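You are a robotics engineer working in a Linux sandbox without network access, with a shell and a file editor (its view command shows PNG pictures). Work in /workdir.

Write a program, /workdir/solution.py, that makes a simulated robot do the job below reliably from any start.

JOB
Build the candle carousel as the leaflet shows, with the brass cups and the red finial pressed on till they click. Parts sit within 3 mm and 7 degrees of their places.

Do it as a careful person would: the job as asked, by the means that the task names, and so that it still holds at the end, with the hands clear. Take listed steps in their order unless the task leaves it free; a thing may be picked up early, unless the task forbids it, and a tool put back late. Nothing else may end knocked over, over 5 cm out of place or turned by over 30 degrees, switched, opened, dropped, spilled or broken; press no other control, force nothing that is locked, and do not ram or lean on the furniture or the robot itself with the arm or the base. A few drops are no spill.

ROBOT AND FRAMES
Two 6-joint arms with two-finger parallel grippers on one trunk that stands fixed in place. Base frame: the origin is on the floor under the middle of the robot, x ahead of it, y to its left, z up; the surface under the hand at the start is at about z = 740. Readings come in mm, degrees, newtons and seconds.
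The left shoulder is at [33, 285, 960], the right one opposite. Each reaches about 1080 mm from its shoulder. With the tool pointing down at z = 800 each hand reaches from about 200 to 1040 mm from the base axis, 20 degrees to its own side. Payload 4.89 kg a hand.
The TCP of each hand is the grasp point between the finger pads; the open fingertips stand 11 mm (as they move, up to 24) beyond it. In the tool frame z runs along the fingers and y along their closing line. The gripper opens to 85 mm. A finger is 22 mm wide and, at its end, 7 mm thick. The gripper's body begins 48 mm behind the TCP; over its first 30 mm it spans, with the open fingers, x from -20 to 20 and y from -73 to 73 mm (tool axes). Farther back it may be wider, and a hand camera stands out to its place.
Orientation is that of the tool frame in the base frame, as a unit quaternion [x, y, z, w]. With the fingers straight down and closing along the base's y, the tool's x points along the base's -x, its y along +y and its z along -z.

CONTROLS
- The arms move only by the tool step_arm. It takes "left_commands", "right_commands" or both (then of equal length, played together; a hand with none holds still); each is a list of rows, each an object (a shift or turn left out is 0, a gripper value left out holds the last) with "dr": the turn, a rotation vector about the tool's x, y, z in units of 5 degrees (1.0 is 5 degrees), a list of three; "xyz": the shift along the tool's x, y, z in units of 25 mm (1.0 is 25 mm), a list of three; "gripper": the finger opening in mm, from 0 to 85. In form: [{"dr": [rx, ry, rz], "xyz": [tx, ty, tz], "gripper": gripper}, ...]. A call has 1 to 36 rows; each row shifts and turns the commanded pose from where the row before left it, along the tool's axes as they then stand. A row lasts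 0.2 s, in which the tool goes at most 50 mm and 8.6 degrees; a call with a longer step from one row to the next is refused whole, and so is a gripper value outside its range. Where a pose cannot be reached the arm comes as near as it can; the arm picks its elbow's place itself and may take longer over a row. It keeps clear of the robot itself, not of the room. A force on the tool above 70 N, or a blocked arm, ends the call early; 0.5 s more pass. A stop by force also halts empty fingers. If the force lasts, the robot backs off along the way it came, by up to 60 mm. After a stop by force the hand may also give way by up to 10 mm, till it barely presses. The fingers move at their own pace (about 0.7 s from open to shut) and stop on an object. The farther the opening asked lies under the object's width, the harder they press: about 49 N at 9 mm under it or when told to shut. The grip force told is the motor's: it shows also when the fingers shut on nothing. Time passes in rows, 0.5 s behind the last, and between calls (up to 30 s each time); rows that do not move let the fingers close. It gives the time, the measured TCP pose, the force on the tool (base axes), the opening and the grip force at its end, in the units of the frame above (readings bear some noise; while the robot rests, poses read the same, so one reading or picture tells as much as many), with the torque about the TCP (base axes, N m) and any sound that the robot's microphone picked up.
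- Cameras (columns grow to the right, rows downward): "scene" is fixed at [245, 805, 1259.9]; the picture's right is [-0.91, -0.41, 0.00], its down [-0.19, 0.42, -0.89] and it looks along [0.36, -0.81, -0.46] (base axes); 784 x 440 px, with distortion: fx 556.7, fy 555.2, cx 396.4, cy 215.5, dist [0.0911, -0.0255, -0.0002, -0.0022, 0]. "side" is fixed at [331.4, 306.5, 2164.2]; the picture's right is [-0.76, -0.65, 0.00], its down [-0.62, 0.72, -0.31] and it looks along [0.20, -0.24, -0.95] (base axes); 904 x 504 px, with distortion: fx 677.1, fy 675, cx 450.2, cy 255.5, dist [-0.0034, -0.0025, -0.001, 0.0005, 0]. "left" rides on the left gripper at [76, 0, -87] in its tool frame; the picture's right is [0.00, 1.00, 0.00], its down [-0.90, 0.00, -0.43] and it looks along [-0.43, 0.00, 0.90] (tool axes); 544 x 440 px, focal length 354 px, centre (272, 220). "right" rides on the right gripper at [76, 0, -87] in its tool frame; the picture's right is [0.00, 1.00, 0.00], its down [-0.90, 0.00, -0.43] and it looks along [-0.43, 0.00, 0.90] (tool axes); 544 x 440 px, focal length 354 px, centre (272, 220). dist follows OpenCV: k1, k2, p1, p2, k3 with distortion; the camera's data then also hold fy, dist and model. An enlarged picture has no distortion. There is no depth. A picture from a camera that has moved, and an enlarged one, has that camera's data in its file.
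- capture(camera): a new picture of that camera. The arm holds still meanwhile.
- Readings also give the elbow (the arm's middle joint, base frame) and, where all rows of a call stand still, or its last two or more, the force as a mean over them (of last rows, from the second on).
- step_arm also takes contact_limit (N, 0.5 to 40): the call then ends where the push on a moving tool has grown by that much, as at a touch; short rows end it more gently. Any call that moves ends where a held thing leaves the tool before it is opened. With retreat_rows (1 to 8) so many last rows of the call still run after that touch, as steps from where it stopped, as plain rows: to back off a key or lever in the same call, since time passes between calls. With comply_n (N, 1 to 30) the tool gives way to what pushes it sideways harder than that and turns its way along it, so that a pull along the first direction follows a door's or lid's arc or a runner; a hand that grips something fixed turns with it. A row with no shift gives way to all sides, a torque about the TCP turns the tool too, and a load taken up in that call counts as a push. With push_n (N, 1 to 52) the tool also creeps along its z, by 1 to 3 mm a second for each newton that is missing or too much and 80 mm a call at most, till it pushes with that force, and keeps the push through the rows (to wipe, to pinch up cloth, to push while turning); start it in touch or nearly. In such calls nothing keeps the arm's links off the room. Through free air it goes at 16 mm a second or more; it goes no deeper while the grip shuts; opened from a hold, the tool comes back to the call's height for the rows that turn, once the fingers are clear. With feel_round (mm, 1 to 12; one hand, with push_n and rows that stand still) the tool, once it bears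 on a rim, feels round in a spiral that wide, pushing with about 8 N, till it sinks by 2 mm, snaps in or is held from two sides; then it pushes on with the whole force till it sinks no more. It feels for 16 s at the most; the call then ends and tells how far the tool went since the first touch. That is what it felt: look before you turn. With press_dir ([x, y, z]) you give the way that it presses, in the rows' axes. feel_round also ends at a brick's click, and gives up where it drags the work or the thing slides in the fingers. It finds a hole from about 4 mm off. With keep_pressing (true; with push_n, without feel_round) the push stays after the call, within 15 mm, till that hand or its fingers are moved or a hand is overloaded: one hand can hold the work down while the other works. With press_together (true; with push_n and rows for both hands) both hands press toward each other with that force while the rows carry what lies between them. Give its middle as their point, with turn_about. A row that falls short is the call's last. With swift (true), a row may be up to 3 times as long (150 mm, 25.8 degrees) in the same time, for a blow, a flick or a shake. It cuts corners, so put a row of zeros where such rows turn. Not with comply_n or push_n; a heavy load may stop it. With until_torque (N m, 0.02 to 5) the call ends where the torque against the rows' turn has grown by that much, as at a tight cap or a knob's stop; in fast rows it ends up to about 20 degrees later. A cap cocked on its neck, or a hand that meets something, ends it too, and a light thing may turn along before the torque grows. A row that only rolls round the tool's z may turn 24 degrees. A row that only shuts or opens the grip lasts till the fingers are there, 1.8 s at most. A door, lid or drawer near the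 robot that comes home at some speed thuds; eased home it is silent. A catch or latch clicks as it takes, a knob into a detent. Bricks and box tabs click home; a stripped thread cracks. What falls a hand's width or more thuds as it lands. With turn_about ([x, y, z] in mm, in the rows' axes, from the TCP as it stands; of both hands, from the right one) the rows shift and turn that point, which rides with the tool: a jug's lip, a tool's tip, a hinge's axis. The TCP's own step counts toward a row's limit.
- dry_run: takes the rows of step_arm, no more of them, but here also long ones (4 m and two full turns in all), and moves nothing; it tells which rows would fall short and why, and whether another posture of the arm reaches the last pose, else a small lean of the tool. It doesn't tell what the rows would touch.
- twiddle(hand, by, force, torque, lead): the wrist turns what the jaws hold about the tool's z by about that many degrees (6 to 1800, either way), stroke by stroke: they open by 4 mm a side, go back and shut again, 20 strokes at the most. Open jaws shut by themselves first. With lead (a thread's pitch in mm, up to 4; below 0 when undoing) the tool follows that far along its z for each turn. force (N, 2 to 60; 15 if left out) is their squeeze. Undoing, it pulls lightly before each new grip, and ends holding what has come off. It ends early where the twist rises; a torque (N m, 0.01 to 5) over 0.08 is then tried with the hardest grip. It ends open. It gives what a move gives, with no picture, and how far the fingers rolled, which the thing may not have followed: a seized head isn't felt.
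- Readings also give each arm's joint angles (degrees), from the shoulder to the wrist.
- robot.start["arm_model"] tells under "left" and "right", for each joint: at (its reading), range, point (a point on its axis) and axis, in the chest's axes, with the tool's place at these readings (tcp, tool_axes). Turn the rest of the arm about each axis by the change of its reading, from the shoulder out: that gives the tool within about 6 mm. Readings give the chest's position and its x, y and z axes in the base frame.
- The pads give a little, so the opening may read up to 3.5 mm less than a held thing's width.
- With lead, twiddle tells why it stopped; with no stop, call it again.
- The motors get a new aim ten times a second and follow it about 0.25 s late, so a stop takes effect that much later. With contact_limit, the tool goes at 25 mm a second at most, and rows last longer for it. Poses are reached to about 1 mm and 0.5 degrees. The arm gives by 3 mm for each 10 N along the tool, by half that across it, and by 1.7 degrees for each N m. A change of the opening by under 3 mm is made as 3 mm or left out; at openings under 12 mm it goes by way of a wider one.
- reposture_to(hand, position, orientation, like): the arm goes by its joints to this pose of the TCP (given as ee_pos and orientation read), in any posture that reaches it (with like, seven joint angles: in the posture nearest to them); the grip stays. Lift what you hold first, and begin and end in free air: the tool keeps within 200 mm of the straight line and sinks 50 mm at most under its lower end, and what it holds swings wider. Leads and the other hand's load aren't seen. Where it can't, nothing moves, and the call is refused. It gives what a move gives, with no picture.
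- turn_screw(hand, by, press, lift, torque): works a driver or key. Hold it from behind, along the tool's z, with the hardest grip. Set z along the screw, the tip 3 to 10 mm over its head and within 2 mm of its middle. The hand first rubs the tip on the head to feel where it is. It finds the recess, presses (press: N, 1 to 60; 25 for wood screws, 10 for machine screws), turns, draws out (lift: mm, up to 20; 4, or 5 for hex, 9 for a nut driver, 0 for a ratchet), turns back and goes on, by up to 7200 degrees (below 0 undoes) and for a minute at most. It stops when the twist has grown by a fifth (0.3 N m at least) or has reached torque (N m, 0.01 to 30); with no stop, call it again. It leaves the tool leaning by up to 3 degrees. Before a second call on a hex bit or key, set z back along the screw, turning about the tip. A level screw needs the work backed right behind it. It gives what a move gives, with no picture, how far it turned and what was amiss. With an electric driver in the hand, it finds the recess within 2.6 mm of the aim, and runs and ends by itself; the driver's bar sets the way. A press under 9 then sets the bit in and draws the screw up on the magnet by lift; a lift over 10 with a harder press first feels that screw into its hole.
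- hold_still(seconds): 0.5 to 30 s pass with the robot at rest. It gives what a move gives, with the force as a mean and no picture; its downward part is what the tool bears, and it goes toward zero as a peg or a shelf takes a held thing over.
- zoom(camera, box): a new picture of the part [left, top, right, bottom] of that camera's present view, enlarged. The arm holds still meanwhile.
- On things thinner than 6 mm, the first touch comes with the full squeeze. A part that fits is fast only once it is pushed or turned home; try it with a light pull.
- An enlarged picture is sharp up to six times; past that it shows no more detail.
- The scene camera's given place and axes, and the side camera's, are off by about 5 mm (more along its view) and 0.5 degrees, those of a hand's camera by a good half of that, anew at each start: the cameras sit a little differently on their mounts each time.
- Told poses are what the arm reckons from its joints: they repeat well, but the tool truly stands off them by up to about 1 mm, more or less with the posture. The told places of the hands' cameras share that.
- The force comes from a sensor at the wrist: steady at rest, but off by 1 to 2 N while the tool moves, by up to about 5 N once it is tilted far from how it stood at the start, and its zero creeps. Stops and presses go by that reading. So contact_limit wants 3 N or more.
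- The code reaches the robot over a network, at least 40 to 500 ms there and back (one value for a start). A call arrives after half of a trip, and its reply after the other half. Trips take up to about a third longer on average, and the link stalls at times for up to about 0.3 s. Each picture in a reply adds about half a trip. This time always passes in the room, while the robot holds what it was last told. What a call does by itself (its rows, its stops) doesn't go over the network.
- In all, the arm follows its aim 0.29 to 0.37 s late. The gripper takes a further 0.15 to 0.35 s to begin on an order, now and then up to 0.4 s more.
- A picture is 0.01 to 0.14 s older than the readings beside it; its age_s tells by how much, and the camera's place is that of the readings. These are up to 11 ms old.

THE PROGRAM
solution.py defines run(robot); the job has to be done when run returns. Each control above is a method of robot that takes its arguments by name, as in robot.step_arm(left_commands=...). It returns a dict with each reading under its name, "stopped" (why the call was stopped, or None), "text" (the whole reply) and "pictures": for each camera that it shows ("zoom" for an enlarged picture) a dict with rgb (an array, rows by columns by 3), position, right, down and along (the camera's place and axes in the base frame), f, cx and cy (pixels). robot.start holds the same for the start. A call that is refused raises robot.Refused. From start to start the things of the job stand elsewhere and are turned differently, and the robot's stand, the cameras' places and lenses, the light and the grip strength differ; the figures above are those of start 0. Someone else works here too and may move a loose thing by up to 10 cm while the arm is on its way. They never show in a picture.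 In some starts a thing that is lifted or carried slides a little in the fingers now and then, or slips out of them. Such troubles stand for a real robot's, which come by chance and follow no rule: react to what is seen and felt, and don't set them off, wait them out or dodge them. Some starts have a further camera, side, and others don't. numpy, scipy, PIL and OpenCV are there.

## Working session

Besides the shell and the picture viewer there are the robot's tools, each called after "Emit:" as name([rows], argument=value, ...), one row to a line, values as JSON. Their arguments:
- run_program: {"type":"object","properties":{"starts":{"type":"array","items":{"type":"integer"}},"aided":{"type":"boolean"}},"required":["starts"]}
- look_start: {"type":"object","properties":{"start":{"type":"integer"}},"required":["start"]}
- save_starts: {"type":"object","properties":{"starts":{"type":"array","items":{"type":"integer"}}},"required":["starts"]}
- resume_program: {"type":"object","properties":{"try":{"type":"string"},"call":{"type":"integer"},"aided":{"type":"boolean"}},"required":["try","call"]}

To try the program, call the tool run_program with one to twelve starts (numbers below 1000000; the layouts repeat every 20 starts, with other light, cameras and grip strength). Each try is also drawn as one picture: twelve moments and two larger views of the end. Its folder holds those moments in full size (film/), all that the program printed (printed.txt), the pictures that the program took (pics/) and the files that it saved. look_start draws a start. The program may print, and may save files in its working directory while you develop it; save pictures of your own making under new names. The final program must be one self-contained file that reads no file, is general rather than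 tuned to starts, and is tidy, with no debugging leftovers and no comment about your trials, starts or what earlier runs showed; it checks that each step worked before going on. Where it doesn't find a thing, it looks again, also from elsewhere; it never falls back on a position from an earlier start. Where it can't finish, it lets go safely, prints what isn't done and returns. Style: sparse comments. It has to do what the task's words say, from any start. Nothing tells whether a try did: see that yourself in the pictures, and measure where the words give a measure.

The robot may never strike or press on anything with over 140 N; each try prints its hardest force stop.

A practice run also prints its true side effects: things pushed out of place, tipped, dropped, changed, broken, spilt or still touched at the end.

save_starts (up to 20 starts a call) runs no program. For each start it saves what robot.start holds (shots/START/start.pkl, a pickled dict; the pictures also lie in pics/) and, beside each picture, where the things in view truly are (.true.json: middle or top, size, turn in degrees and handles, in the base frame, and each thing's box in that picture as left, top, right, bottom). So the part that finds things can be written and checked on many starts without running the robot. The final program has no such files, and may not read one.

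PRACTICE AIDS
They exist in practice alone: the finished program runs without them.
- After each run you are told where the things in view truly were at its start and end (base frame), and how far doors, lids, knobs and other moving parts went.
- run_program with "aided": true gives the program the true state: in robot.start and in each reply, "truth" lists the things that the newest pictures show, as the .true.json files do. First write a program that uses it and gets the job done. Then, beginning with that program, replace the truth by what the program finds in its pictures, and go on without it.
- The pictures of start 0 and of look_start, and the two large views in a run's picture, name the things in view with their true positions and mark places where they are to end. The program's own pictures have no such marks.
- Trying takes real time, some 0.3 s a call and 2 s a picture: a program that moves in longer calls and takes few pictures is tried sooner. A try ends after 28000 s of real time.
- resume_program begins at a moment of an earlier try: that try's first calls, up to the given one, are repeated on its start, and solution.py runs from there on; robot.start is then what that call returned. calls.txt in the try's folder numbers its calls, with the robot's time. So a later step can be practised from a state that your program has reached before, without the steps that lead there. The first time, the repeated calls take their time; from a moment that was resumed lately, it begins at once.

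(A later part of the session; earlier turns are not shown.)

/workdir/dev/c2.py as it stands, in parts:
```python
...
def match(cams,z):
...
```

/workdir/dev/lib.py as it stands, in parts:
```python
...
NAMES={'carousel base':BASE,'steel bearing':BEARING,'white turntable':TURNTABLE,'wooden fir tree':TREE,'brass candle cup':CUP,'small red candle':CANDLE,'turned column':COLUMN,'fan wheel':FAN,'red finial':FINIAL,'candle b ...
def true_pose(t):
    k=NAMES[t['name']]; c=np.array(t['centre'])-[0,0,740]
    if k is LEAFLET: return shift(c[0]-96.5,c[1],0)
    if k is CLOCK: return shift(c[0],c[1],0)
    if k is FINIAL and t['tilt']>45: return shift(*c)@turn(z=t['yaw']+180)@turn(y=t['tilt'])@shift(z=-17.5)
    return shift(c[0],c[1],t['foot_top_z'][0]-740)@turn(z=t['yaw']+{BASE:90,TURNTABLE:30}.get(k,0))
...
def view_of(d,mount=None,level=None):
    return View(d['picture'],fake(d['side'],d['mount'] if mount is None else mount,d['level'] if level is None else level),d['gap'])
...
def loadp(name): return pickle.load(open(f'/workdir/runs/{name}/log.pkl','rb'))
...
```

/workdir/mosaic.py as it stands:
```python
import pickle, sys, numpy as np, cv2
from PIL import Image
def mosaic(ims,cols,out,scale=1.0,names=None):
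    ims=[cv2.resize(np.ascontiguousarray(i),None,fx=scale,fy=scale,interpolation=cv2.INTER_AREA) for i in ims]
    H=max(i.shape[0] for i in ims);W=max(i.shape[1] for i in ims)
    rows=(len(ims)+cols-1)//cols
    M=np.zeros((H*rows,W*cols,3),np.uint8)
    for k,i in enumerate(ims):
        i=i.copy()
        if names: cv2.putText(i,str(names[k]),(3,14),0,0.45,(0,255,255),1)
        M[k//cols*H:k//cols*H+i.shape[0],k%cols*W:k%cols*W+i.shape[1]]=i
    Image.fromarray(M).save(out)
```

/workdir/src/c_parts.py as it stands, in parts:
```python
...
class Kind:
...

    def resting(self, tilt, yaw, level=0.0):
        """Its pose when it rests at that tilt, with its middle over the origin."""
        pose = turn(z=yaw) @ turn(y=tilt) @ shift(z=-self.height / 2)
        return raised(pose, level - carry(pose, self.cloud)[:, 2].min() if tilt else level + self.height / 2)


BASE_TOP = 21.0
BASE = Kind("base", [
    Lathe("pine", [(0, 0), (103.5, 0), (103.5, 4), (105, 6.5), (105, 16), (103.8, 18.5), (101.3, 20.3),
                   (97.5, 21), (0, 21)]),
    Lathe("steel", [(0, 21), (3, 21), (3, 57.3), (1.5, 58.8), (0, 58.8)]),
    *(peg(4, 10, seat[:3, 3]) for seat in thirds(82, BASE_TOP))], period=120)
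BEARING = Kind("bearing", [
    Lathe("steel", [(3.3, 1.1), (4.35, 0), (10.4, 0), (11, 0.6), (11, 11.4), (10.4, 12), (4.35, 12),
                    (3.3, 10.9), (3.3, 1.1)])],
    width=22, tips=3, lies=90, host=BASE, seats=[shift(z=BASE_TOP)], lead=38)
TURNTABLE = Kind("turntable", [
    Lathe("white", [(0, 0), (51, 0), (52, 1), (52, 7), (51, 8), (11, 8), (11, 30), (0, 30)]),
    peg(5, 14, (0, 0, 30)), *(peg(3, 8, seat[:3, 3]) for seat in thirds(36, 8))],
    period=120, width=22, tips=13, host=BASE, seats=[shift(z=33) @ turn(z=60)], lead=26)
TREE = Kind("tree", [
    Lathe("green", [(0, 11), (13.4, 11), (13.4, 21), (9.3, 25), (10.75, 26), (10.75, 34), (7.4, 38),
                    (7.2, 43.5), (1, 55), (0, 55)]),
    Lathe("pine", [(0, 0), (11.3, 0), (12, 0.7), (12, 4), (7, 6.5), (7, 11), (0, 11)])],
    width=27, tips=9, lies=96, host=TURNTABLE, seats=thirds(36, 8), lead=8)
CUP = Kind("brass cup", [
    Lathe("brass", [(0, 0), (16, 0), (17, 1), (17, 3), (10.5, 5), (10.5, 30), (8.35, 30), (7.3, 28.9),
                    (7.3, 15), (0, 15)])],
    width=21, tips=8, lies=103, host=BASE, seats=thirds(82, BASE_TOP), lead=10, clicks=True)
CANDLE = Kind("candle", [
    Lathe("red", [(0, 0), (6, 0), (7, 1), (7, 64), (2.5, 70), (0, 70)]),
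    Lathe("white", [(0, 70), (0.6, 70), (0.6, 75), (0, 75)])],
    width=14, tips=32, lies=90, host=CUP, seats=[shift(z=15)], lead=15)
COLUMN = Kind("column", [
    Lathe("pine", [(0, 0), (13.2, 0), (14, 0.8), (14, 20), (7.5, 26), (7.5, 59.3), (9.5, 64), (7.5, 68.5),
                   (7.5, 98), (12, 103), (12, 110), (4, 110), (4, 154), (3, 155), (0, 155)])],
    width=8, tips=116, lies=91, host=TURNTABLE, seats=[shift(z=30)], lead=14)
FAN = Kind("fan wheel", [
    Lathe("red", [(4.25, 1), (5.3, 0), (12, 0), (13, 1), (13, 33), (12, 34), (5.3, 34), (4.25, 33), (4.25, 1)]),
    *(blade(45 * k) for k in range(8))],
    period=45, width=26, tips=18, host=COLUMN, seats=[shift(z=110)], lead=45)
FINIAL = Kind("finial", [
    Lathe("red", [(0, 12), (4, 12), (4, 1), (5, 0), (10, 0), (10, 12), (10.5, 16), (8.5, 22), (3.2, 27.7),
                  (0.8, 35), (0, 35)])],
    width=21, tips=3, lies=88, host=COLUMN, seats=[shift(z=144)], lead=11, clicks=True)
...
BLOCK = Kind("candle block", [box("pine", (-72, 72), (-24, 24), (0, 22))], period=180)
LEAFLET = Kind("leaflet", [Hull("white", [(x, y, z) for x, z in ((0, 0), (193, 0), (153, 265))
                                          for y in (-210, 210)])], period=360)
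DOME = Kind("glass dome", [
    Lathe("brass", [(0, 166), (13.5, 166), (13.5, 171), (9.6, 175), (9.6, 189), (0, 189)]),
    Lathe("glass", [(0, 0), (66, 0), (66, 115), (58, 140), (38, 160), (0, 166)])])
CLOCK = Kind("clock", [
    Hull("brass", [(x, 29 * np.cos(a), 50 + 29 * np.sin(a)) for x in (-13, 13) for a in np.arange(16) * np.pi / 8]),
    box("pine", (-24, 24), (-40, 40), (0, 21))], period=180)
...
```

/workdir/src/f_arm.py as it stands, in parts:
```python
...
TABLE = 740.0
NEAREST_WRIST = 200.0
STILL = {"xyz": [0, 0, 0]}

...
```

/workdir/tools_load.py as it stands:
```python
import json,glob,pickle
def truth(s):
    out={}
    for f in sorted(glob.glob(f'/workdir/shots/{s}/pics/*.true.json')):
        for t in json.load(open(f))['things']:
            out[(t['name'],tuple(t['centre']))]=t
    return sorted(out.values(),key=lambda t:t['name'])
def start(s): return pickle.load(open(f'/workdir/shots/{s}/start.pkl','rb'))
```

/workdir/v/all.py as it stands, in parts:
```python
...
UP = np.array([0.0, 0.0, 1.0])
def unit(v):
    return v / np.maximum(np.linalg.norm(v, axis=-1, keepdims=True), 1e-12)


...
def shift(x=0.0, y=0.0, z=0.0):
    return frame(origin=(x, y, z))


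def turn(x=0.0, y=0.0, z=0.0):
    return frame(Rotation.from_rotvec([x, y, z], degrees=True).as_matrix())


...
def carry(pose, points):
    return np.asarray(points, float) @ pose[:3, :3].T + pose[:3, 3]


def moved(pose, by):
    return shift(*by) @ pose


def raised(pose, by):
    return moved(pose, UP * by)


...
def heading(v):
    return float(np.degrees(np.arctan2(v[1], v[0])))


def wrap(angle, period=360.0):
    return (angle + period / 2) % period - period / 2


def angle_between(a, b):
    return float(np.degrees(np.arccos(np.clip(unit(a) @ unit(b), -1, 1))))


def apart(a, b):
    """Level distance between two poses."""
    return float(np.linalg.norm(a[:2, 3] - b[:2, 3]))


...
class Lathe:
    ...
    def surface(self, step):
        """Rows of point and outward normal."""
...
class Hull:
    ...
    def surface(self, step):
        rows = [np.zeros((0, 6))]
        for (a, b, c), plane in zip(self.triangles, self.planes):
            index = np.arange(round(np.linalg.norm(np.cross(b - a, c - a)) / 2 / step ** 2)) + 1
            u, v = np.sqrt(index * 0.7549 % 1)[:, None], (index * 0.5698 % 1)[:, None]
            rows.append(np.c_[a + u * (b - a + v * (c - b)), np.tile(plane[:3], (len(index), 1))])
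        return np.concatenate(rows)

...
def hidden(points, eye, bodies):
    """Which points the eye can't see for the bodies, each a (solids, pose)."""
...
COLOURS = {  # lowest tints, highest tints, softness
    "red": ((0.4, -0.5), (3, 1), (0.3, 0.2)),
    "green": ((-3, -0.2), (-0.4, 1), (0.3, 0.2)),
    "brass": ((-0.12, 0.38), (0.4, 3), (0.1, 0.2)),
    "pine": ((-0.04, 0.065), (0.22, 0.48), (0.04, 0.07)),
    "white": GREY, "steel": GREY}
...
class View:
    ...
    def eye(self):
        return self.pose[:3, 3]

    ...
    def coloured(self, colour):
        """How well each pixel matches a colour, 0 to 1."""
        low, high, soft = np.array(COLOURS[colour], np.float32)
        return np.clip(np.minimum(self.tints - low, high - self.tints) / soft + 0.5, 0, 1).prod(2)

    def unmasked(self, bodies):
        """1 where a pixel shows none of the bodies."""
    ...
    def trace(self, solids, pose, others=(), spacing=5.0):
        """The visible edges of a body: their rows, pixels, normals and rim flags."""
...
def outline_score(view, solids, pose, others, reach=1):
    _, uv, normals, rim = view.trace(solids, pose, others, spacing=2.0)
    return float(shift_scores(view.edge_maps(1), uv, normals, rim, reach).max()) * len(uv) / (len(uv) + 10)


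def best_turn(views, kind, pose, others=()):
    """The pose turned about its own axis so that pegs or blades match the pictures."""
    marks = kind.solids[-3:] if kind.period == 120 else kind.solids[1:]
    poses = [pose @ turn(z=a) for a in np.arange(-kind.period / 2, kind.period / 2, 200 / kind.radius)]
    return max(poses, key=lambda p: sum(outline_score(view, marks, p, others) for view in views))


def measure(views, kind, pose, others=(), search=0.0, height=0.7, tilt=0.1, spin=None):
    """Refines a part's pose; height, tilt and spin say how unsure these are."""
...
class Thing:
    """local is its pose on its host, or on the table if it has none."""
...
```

View /workdir/v/a.png

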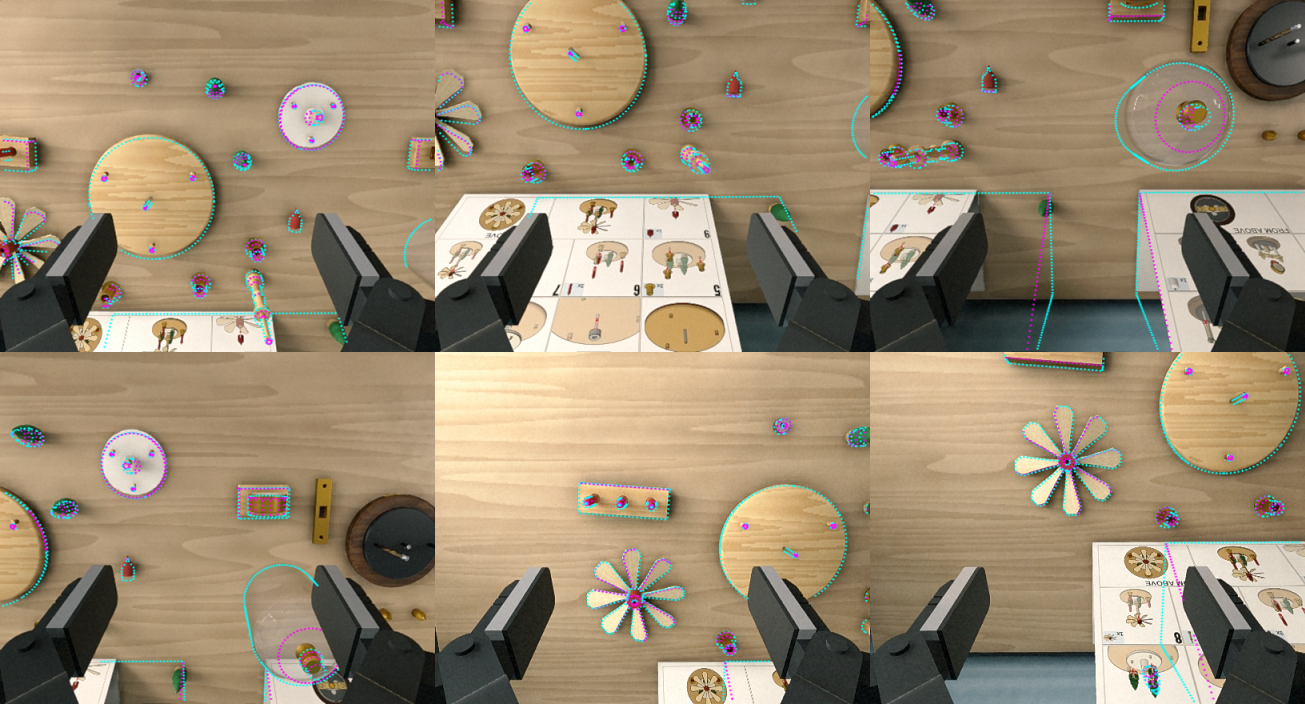

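```bash
cd /workdir; cp -r src v/src_009; cat > src/h_find.py <<'EOF'
# ---------------------------------------------------------------- finding

CELL, CORNER, CELLS = 4.0, np.array([220.0, -620.0]), (220, 380)


class Patches:
    """Where the views show a kind's colour that no known thing accounts for."""

    def __init__(self, views, kind, known):
        self.solid, self.views, self.maps, self.slices = kind.solids[0], views, [], {}
        colour = self.solid.colour
        alike = [([solid for solid in thing.kind.solids
                   if thing.kind is LEAFLET or COLOURS.get(solid.colour) is COLOURS[colour]], thing.pose)
                 for thing in known]
        for view in views:
            free = view.unmasked([view.gripper, *alike])
            self.maps.append(np.dstack([view.coloured(colour) * free, free]))
        self.skin = np.random.default_rng(0).permutation(self.solid.surface(self.solid.radius / 10))

    def slice(self, z):
        """The views laid over one another on a level plane, in half cells."""
        if z not in self.slices:
            plane = [[CELL / 2, 0, CORNER[0]], [0, CELL / 2, CORNER[1]], [0, 0, z], [0, 0, 1]]
            self.slices[z] = sum(cv2.warpPerspective(image, view.projection @ plane, (2 * CELLS[0], 2 * CELLS[1]),
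                                                     flags=cv2.INTER_LINEAR | cv2.WARP_INVERSE_MAP)
                                 for view, image in zip(self.views, self.maps))
        return self.slices[z]

    def share(self, points):
        """For each cell, the share of the points that show the colour if set down there."""
        sums = sum(cv2.warpAffine(self.slice(3 * round(z / 3)), np.array([[2, 0, 2 * x / CELL], [0, 2, 2 * y / CELL]]),
                                  CELLS, flags=cv2.INTER_NEAREST | cv2.WARP_INVERSE_MAP) for x, y, z in points)
        return sums[..., 0] / (sums[..., 1] + 0.25 * len(points))

    def score(self, stance):
        points, normals = carry(stance, self.skin[:, :3]), self.skin[:, 3:] @ stance[:3, :3].T
        count, margin = 24 + int(self.solid.radius / 3), min(8 + self.solid.radius / 4, 25)
        inner = (points - 2.5 * normals)[normals[:, 2] > -0.5][:count]
        outer = (points + margin * unit(normals * [1, 1, 0]))[np.abs(normals[:, 2]) < 0.8][:count * 2 // 3]
        return self.share(inner) - 0.5 * self.share(outer)

    def peaks(self, stances, area, count):
        """The likeliest poses in the area, each after its score."""
        scores = np.array([self.score(stance) for stance in stances])
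        best, which = scores.max(0) * area, scores.argmax(0)
        for _ in range(count):
            row, column = np.unravel_index(best.argmax(), best.shape)
            yield best[row, column], moved(stances[which[row, column]], [*(CORNER + CELL * np.array([column, row])), 0])
            cv2.circle(best, (int(column), int(row)), int((self.solid.radius / 2 + 10) / CELL), 0, -1)


def grounds(kind, known):
    """The levels that a thing may rest on, each with its area in cells."""
    table = np.ones(CELLS[::-1], np.float32)
    table[:, int((FARTHEST - CORNER[0]) / CELL):] = 0
    levels = [(0.0, table)]
    for thing in known:
        if kind.lies and thing.kind in (BASE, BLOCK, TURNTABLE):
            corners, area = carry(thing.pose, thing.kind.solids[0].corners), np.zeros_like(table)
            cv2.fillConvexPoly(area, cv2.convexHull(np.int32((corners[:, :2] - CORNER) / CELL)), 1)
            levels.append((corners[np.hypot(*thing.kind.solids[0].corners[:, :2].T) > 30, 2].max(), area))
    return levels


def stances(kind, level):
    """Sets of poses, one set for each way that a thing may rest."""
    if kind is BLOCK or kind is CLOCK:
        return [[turn(z=yaw) for yaw in range(0, 180, 15)]]
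    standing = [[shift(z=level)] + [shift(z=SOCKET)] * (kind is CANDLE and not level)]
    return standing + [[kind.resting(yaw, level) for yaw in range(0, 360, 20)]] * bool(kind.lies)


def examine(views, kind, pose, others):
    """The pose fitted to the views that show it best, and how well their edges bear it out."""
    shown = {view: len(view.trace(kind.solids, pose, others)[0]) for view in views}
    views = [view for view in sorted(views, key=shown.get, reverse=True)[:3] if shown[view] > 6]
    if not views:
        return pose, 0.0
    unsure = dict(height=2, spin=8)
    if pose[2, 2] < 0.9:
        middle, unsure = carry(pose, UP * kind.height / 2), dict(height=2, spin=15, tilt=3)
        poses = [shift(*middle) @ turn(z=a + b) @ shift(*-middle) @ pose for a in (0, 180) for b in range(-30, 31, 10)]
        pose = max(poses, key=lambda p: sum(outline_score(view, kind.solids, p, others, 4) for view in views))
    pose, fit = measure(views, kind, pose, others, search=4 + kind.radius / 8, **unsure)
    if kind.period in (45, 120):
        pose, fit = measure(views, kind, best_turn(views, kind, pose, others), others, height=2)
    return pose, fit.support


def clash(thing, other):
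    """Whether the thing would stand in the other one."""
    core = thing.kind.solids[0]
    middle = carry(thing.pose, core.centre)
    if other.kind is LEAFLET or other.kind in (BASE, TURNTABLE, DOME):
        return hidden(middle[None], middle + 60 * UP, [(other.kind.solids[:2], other.pose)])[0]
    least = max(18, 0.7 * core.radius) if other.kind is thing.kind else 18 * (other.kind is not BLOCK)
    return np.linalg.norm(carry(other.pose, other.kind.solids[0].centre) - middle) < least


def find(views, kind, count, known, least):
    """Up to count more things of a kind whose colour and outline match by at least so much."""
    patches, others = Patches(views, kind, known), [(thing.kind.solids, thing.pose) for thing in known]
    peaks = [peak for level, area in grounds(kind, known) for poses in stances(kind, level)
             for peak in patches.peaks(poses, area, count + 5)]
    matches, found = [], []
    for colour, pose in sorted(peaks, key=lambda peak: -peak[0]):
        if 0.9 * colour < (found[-1][0] if len(found) == count else least):
            break
        if not any(clash(Thing(kind, pose), other) for other in known):
            pose, support = examine(views, kind, pose, others)
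            matches.append((support * colour, Thing(kind, pose)))
            matches[-1][1].rest = support, colour
        found = []
        for score, thing in sorted(matches, key=lambda match: -match[0]):
            taken = known + [other for _, other in found]
            if score > least and len(found) < count and not any(clash(thing, other) for other in taken):
                found.append((score, thing))
    find.matches = matches
    return [thing for _, thing in found]
EOF
python3 - <<'EOF'
import re
p='/workdir/src/c_parts.py'; s=open(p).read()
s=s.replace('''    def resting(self, tilt, yaw, level=0.0):
        """Its pose when it rests at that tilt, with its middle over the origin."""
        pose = turn(z=yaw) @ turn(y=tilt) @ shift(z=-self.height / 2)
        return raised(pose, level - carry(pose, self.cloud)[:, 2].min() if tilt else level + self.height / 2)
''','''    def resting(self, yaw=0.0, level=0.0):
        """Its pose when it lies on its side, with its middle over the origin."""
        pose = turn(z=yaw) @ turn(y=self.lies) @ shift(z=-self.height / 2)
        return raised(pose, level - carry(pose, self.cloud)[:, 2].min())
''')
s=s.replace('BASE_TOP = 21.0\n','BASE_TOP, SOCKET = 21.0, 6.0\n')
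s=s.replace("(0.6, 75), (0, 75)","(0.6, 75.7), (0, 75.7)")
open(p,'w').write(s)
p='/workdir/src/f_arm.py'; s=open(p).read()
s=s.replace('NEAREST_WRIST = 200.0\n','NEAREST_WRIST, FARTHEST = 200.0, 980.0\n')
open(p,'w').write(s)
EOF
cd dev; cat > t_find.py <<'EOF'
exec(open('lib.py').read())
ORDER=[(LEAFLET,2),(BASE,1),(FAN,1),(TURNTABLE,1),(BLOCK,1),(CANDLE,3),(TREE,3),(CUP,3),(FINIAL,1),(COLUMN,1),(BEARING,1),(CLOCK,1),(DOME,1)]
def first_truth(L,upto):
    out={}
    for n,ts in L['truth']:
        if n<=upto:
            for t in ts: out[(t['name'],tuple(np.round(np.array(t['centre'])/8)))]=t
    return list(out.values())
for run in sys.argv[2:]:
    L=loadp(run); V=L['views']
    S=[d for d in V if d.get('tag')=='survey'][:6]
    T=L.get('start_truth') or first_truth(L,S[-1]['n']+30)
    last={d['side']:d for d in V}
    vs=[view_of(d,np.eye(4),740) if sys.argv[1]=='raw' else view_of(d,last[d['side']]['mount'],last[d['side']]['level']) for d in S]
    known=[]; print('==',run)
    for kind,count in ORDER:
        t0=time.time(); f=find(vs,kind,count,known,0.33 if kind.width else 0.2); known+=f; out=[]
        for th in f:
            P=[true_pose(t) for t in T if NAMES.get(t['name']) is kind]
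            if not P or kind in(CLOCK,DOME,LEAFLET): out.append(f"[{th.rest[0]:.2f} {th.rest[1]:.2f} {th.pose[:2,3].round()}]"); continue
            p=min(P,key=lambda p:apart(p,th.pose))
            out.append(f"[{th.rest[0]:.2f} {th.rest[1]:.2f} d={apart(p,th.pose):.0f} z={th.pose[2,3]-p[2,3]:.0f}"+(f" yaw={wrap(heading(p[:3,0])-heading(th.pose[:3,0]),kind.period):.0f}" if kind.period else f" ax={angle_between(p[:3,2],th.pose[:3,2]):.0f}" if kind is FINIAL or not th.upright else '')+']')
        rest=[m for m in find.matches if m[1] not in f]
        nxt=max(rest,key=lambda m:m[0]) if rest else None
        print(' ',kind.name[:9],f'{time.time()-t0:.1f}s',len(find.matches),*out,'MISSING'*(len(f)<count),f"next {nxt[1].rest[0]:.2f} {nxt[1].rest[1]:.2f}" if nxt else '')
EOF
(python3 t_find.py cal 009_start101 009_start102 > /tmp/a.txt &  python3 t_find.py cal 009_start103 009_start104 > /tmp/b.txt; wait); cat /tmp/a.txt /tmp/b.txt
```

```text
== 009_start101
  leaflet 2.5s 2 [0.98 0.42 [816. -79.]] [0.97 0.39 [816. 620.]]  
  base 0.9s 1 [0.89 0.84 d=1 z=-2 yaw=-1]  
  fan wheel 0.9s 1 [0.94 0.60 d=1 z=-1 yaw=-1]  
  turntable 1.0s 2 [0.88 0.73 d=1 z=0 yaw=-0]  next 0.28 0.74
  candle bl 0.7s 2 [0.74 0.65 d=12 z=0 yaw=-1]  next 0.64 0.59
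  candle 2.8s 7 [0.78 0.70 d=2 z=16] [0.68 0.77 d=1 z=-0] [0.67 0.77 d=5 z=-6]  next 0.71 0.75
  tree 2.6s 3 [0.75 0.89 d=3 z=-0] [0.74 0.87 d=1 z=-0] [0.79 0.78 d=1 z=-1]  
  brass cup 3.4s 13 [0.87 0.70 d=1 z=0] [0.85 0.67 d=2 z=-0] [0.80 0.68 d=1 z=-0]  next 0.58 0.71
  finial 2.1s 1 [0.86 0.81 d=2 z=-0 ax=0]  
  column 4.3s 1 [0.87 0.80 d=2 z=-1]  
  bearing 1.5s 3 [0.92 0.72 d=1 z=-1]  next 0.62 0.82
  clock 0.8s 1 [0.79 0.84 [518. 396.]]  
  glass dom 0.6s 5 [0.51 0.79 [694. 431.]]  next 0.28 0.64
== 009_start102
  leaflet 2.6s 4 [0.98 0.42 [819. -30.]] [0.84 0.37 [819. 668.]]  next 0.35 0.39
  base 0.9s 1 [0.89 0.57 d=1 z=1 yaw=-0]  
  fan wheel 1.1s 1 [0.95 0.66 d=1 z=1 yaw=0]  
  turntable 1.0s 2 [0.85 0.75 d=1 z=2 yaw=-0]  next 0.27 0.73
  candle bl 0.8s 4 [0.64 0.59 d=695 z=-1 yaw=-29]  next 0.67 0.54
  candle 2.6s 4 [0.78 0.81 d=1 z=-0] [0.82 0.71 d=4 z=-6] [0.65 0.69 d=3 z=-6]  next 0.38 0.65
  tree 2.4s 3 [0.71 0.88 d=1 z=-0] [0.75 0.84 d=1 z=0] [0.67 0.88 d=1 z=0]  
  brass cup 4.2s 23 [0.85 0.72 d=1 z=1] [0.85 0.70 d=1 z=1] [0.77 0.69 d=1 z=1]  next 0.75 0.65
  finial 2.1s 1 [0.83 0.87 d=1 z=-0 ax=1]  
  column 3.9s 1 [0.84 0.73 d=1 z=1]  
  bearing 1.6s 2 [0.93 0.74 d=1 z=1]  next 0.63 0.85
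  clock 0.6s 1 [0.76 0.78 [520. 445.]]  
  glass dom 0.5s 4 [0.51 0.77 [696. 481.]]  next 0.25 0.61
== 009_start103
  leaflet 2.7s 7 [0.74 0.42 [817.  22.]] MISSING next 0.51 0.32
  base 0.9s 1 [0.87 0.88 d=1 z=-1 yaw=0]  
  fan wheel 1.1s 1 [0.95 0.65 d=1 z=1 yaw=-0]  
  turntable 0.6s 1 [0.89 0.73 d=1 z=1 yaw=0]  
  candle bl 0.5s 1 [0.92 0.72 d=1 z=1 yaw=0]  
  candle 2.1s 6 [0.91 0.80 d=1 z=17] [0.94 0.76 d=1 z=-0] [0.84 0.77 d=2 z=-6]  next 0.89 0.80
  tree 2.8s 6 [0.76 0.82 d=0 z=-1] [0.69 0.89 d=2 z=0] [0.71 0.80 d=1 z=-0]  next 0.43 0.66
  brass cup 2.8s 14 [0.84 0.71 d=1 z=0] [0.85 0.69 d=1 z=-0] [0.85 0.66 d=1 z=-1]  next 0.63 0.72
  finial 1.8s 1 [0.92 0.87 d=1 z=-1 ax=1]  
  column 3.3s 1 [0.86 0.84 d=1 z=0]  
  bearing 1.4s 2 [0.89 0.75 d=1 z=-1]  next 0.61 0.82
  clock 0.8s 1 [0.76 0.74 [519. 495.]]  
  glass dom 0.7s 6 [0.47 0.82 [694. 533.]]  next 0.25 0.63
== 009_start104
  leaflet 2.5s 4 [0.98 0.42 [919. -29.]] MISSING next 0.55 0.32
  base 0.9s 1 [0.88 0.87 d=0 z=0 yaw=-0]  
  fan wheel 0.9s 1 [0.96 0.65 d=0 z=1 yaw=-0]  
  turntable 0.9s 2 [0.88 0.71 d=1 z=0 yaw=-1]  next 0.26 0.70
  candle bl 0.6s 2 [0.81 0.63 d=0 z=1 yaw=0]  next 0.31 0.63
  candle 2.1s 6 [0.89 0.80 d=1 z=0] [0.89 0.78 d=0 z=-0] [0.82 0.74 d=1 z=-0]  next 0.79 0.76
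  tree 2.2s 4 [0.73 0.87 d=1 z=0] [0.71 0.89 d=1 z=0] [0.74 0.82 d=1 z=0]  next 0.37 0.68
  brass cup 2.9s 13 [0.84 0.72 d=1 z=0] [0.86 0.66 d=1 z=1] [0.85 0.65 d=1 z=0]  next 0.51 0.78
  finial 1.7s 1 [0.92 0.83 d=1 z=-1 ax=0]  
  column 3.9s 3 [0.80 0.68 d=0 z=1]  next 0.58 0.73
  bearing 1.7s 2 [0.92 0.73 d=1 z=0]  next 0.65 0.86
  clock 1.1s 6 [0.49 0.74 [624. 447.]]  next 0.39 0.44
  glass dom 0.5s 3 [0.49 0.80 [799. 482.]]  next 0.15 0.63
```

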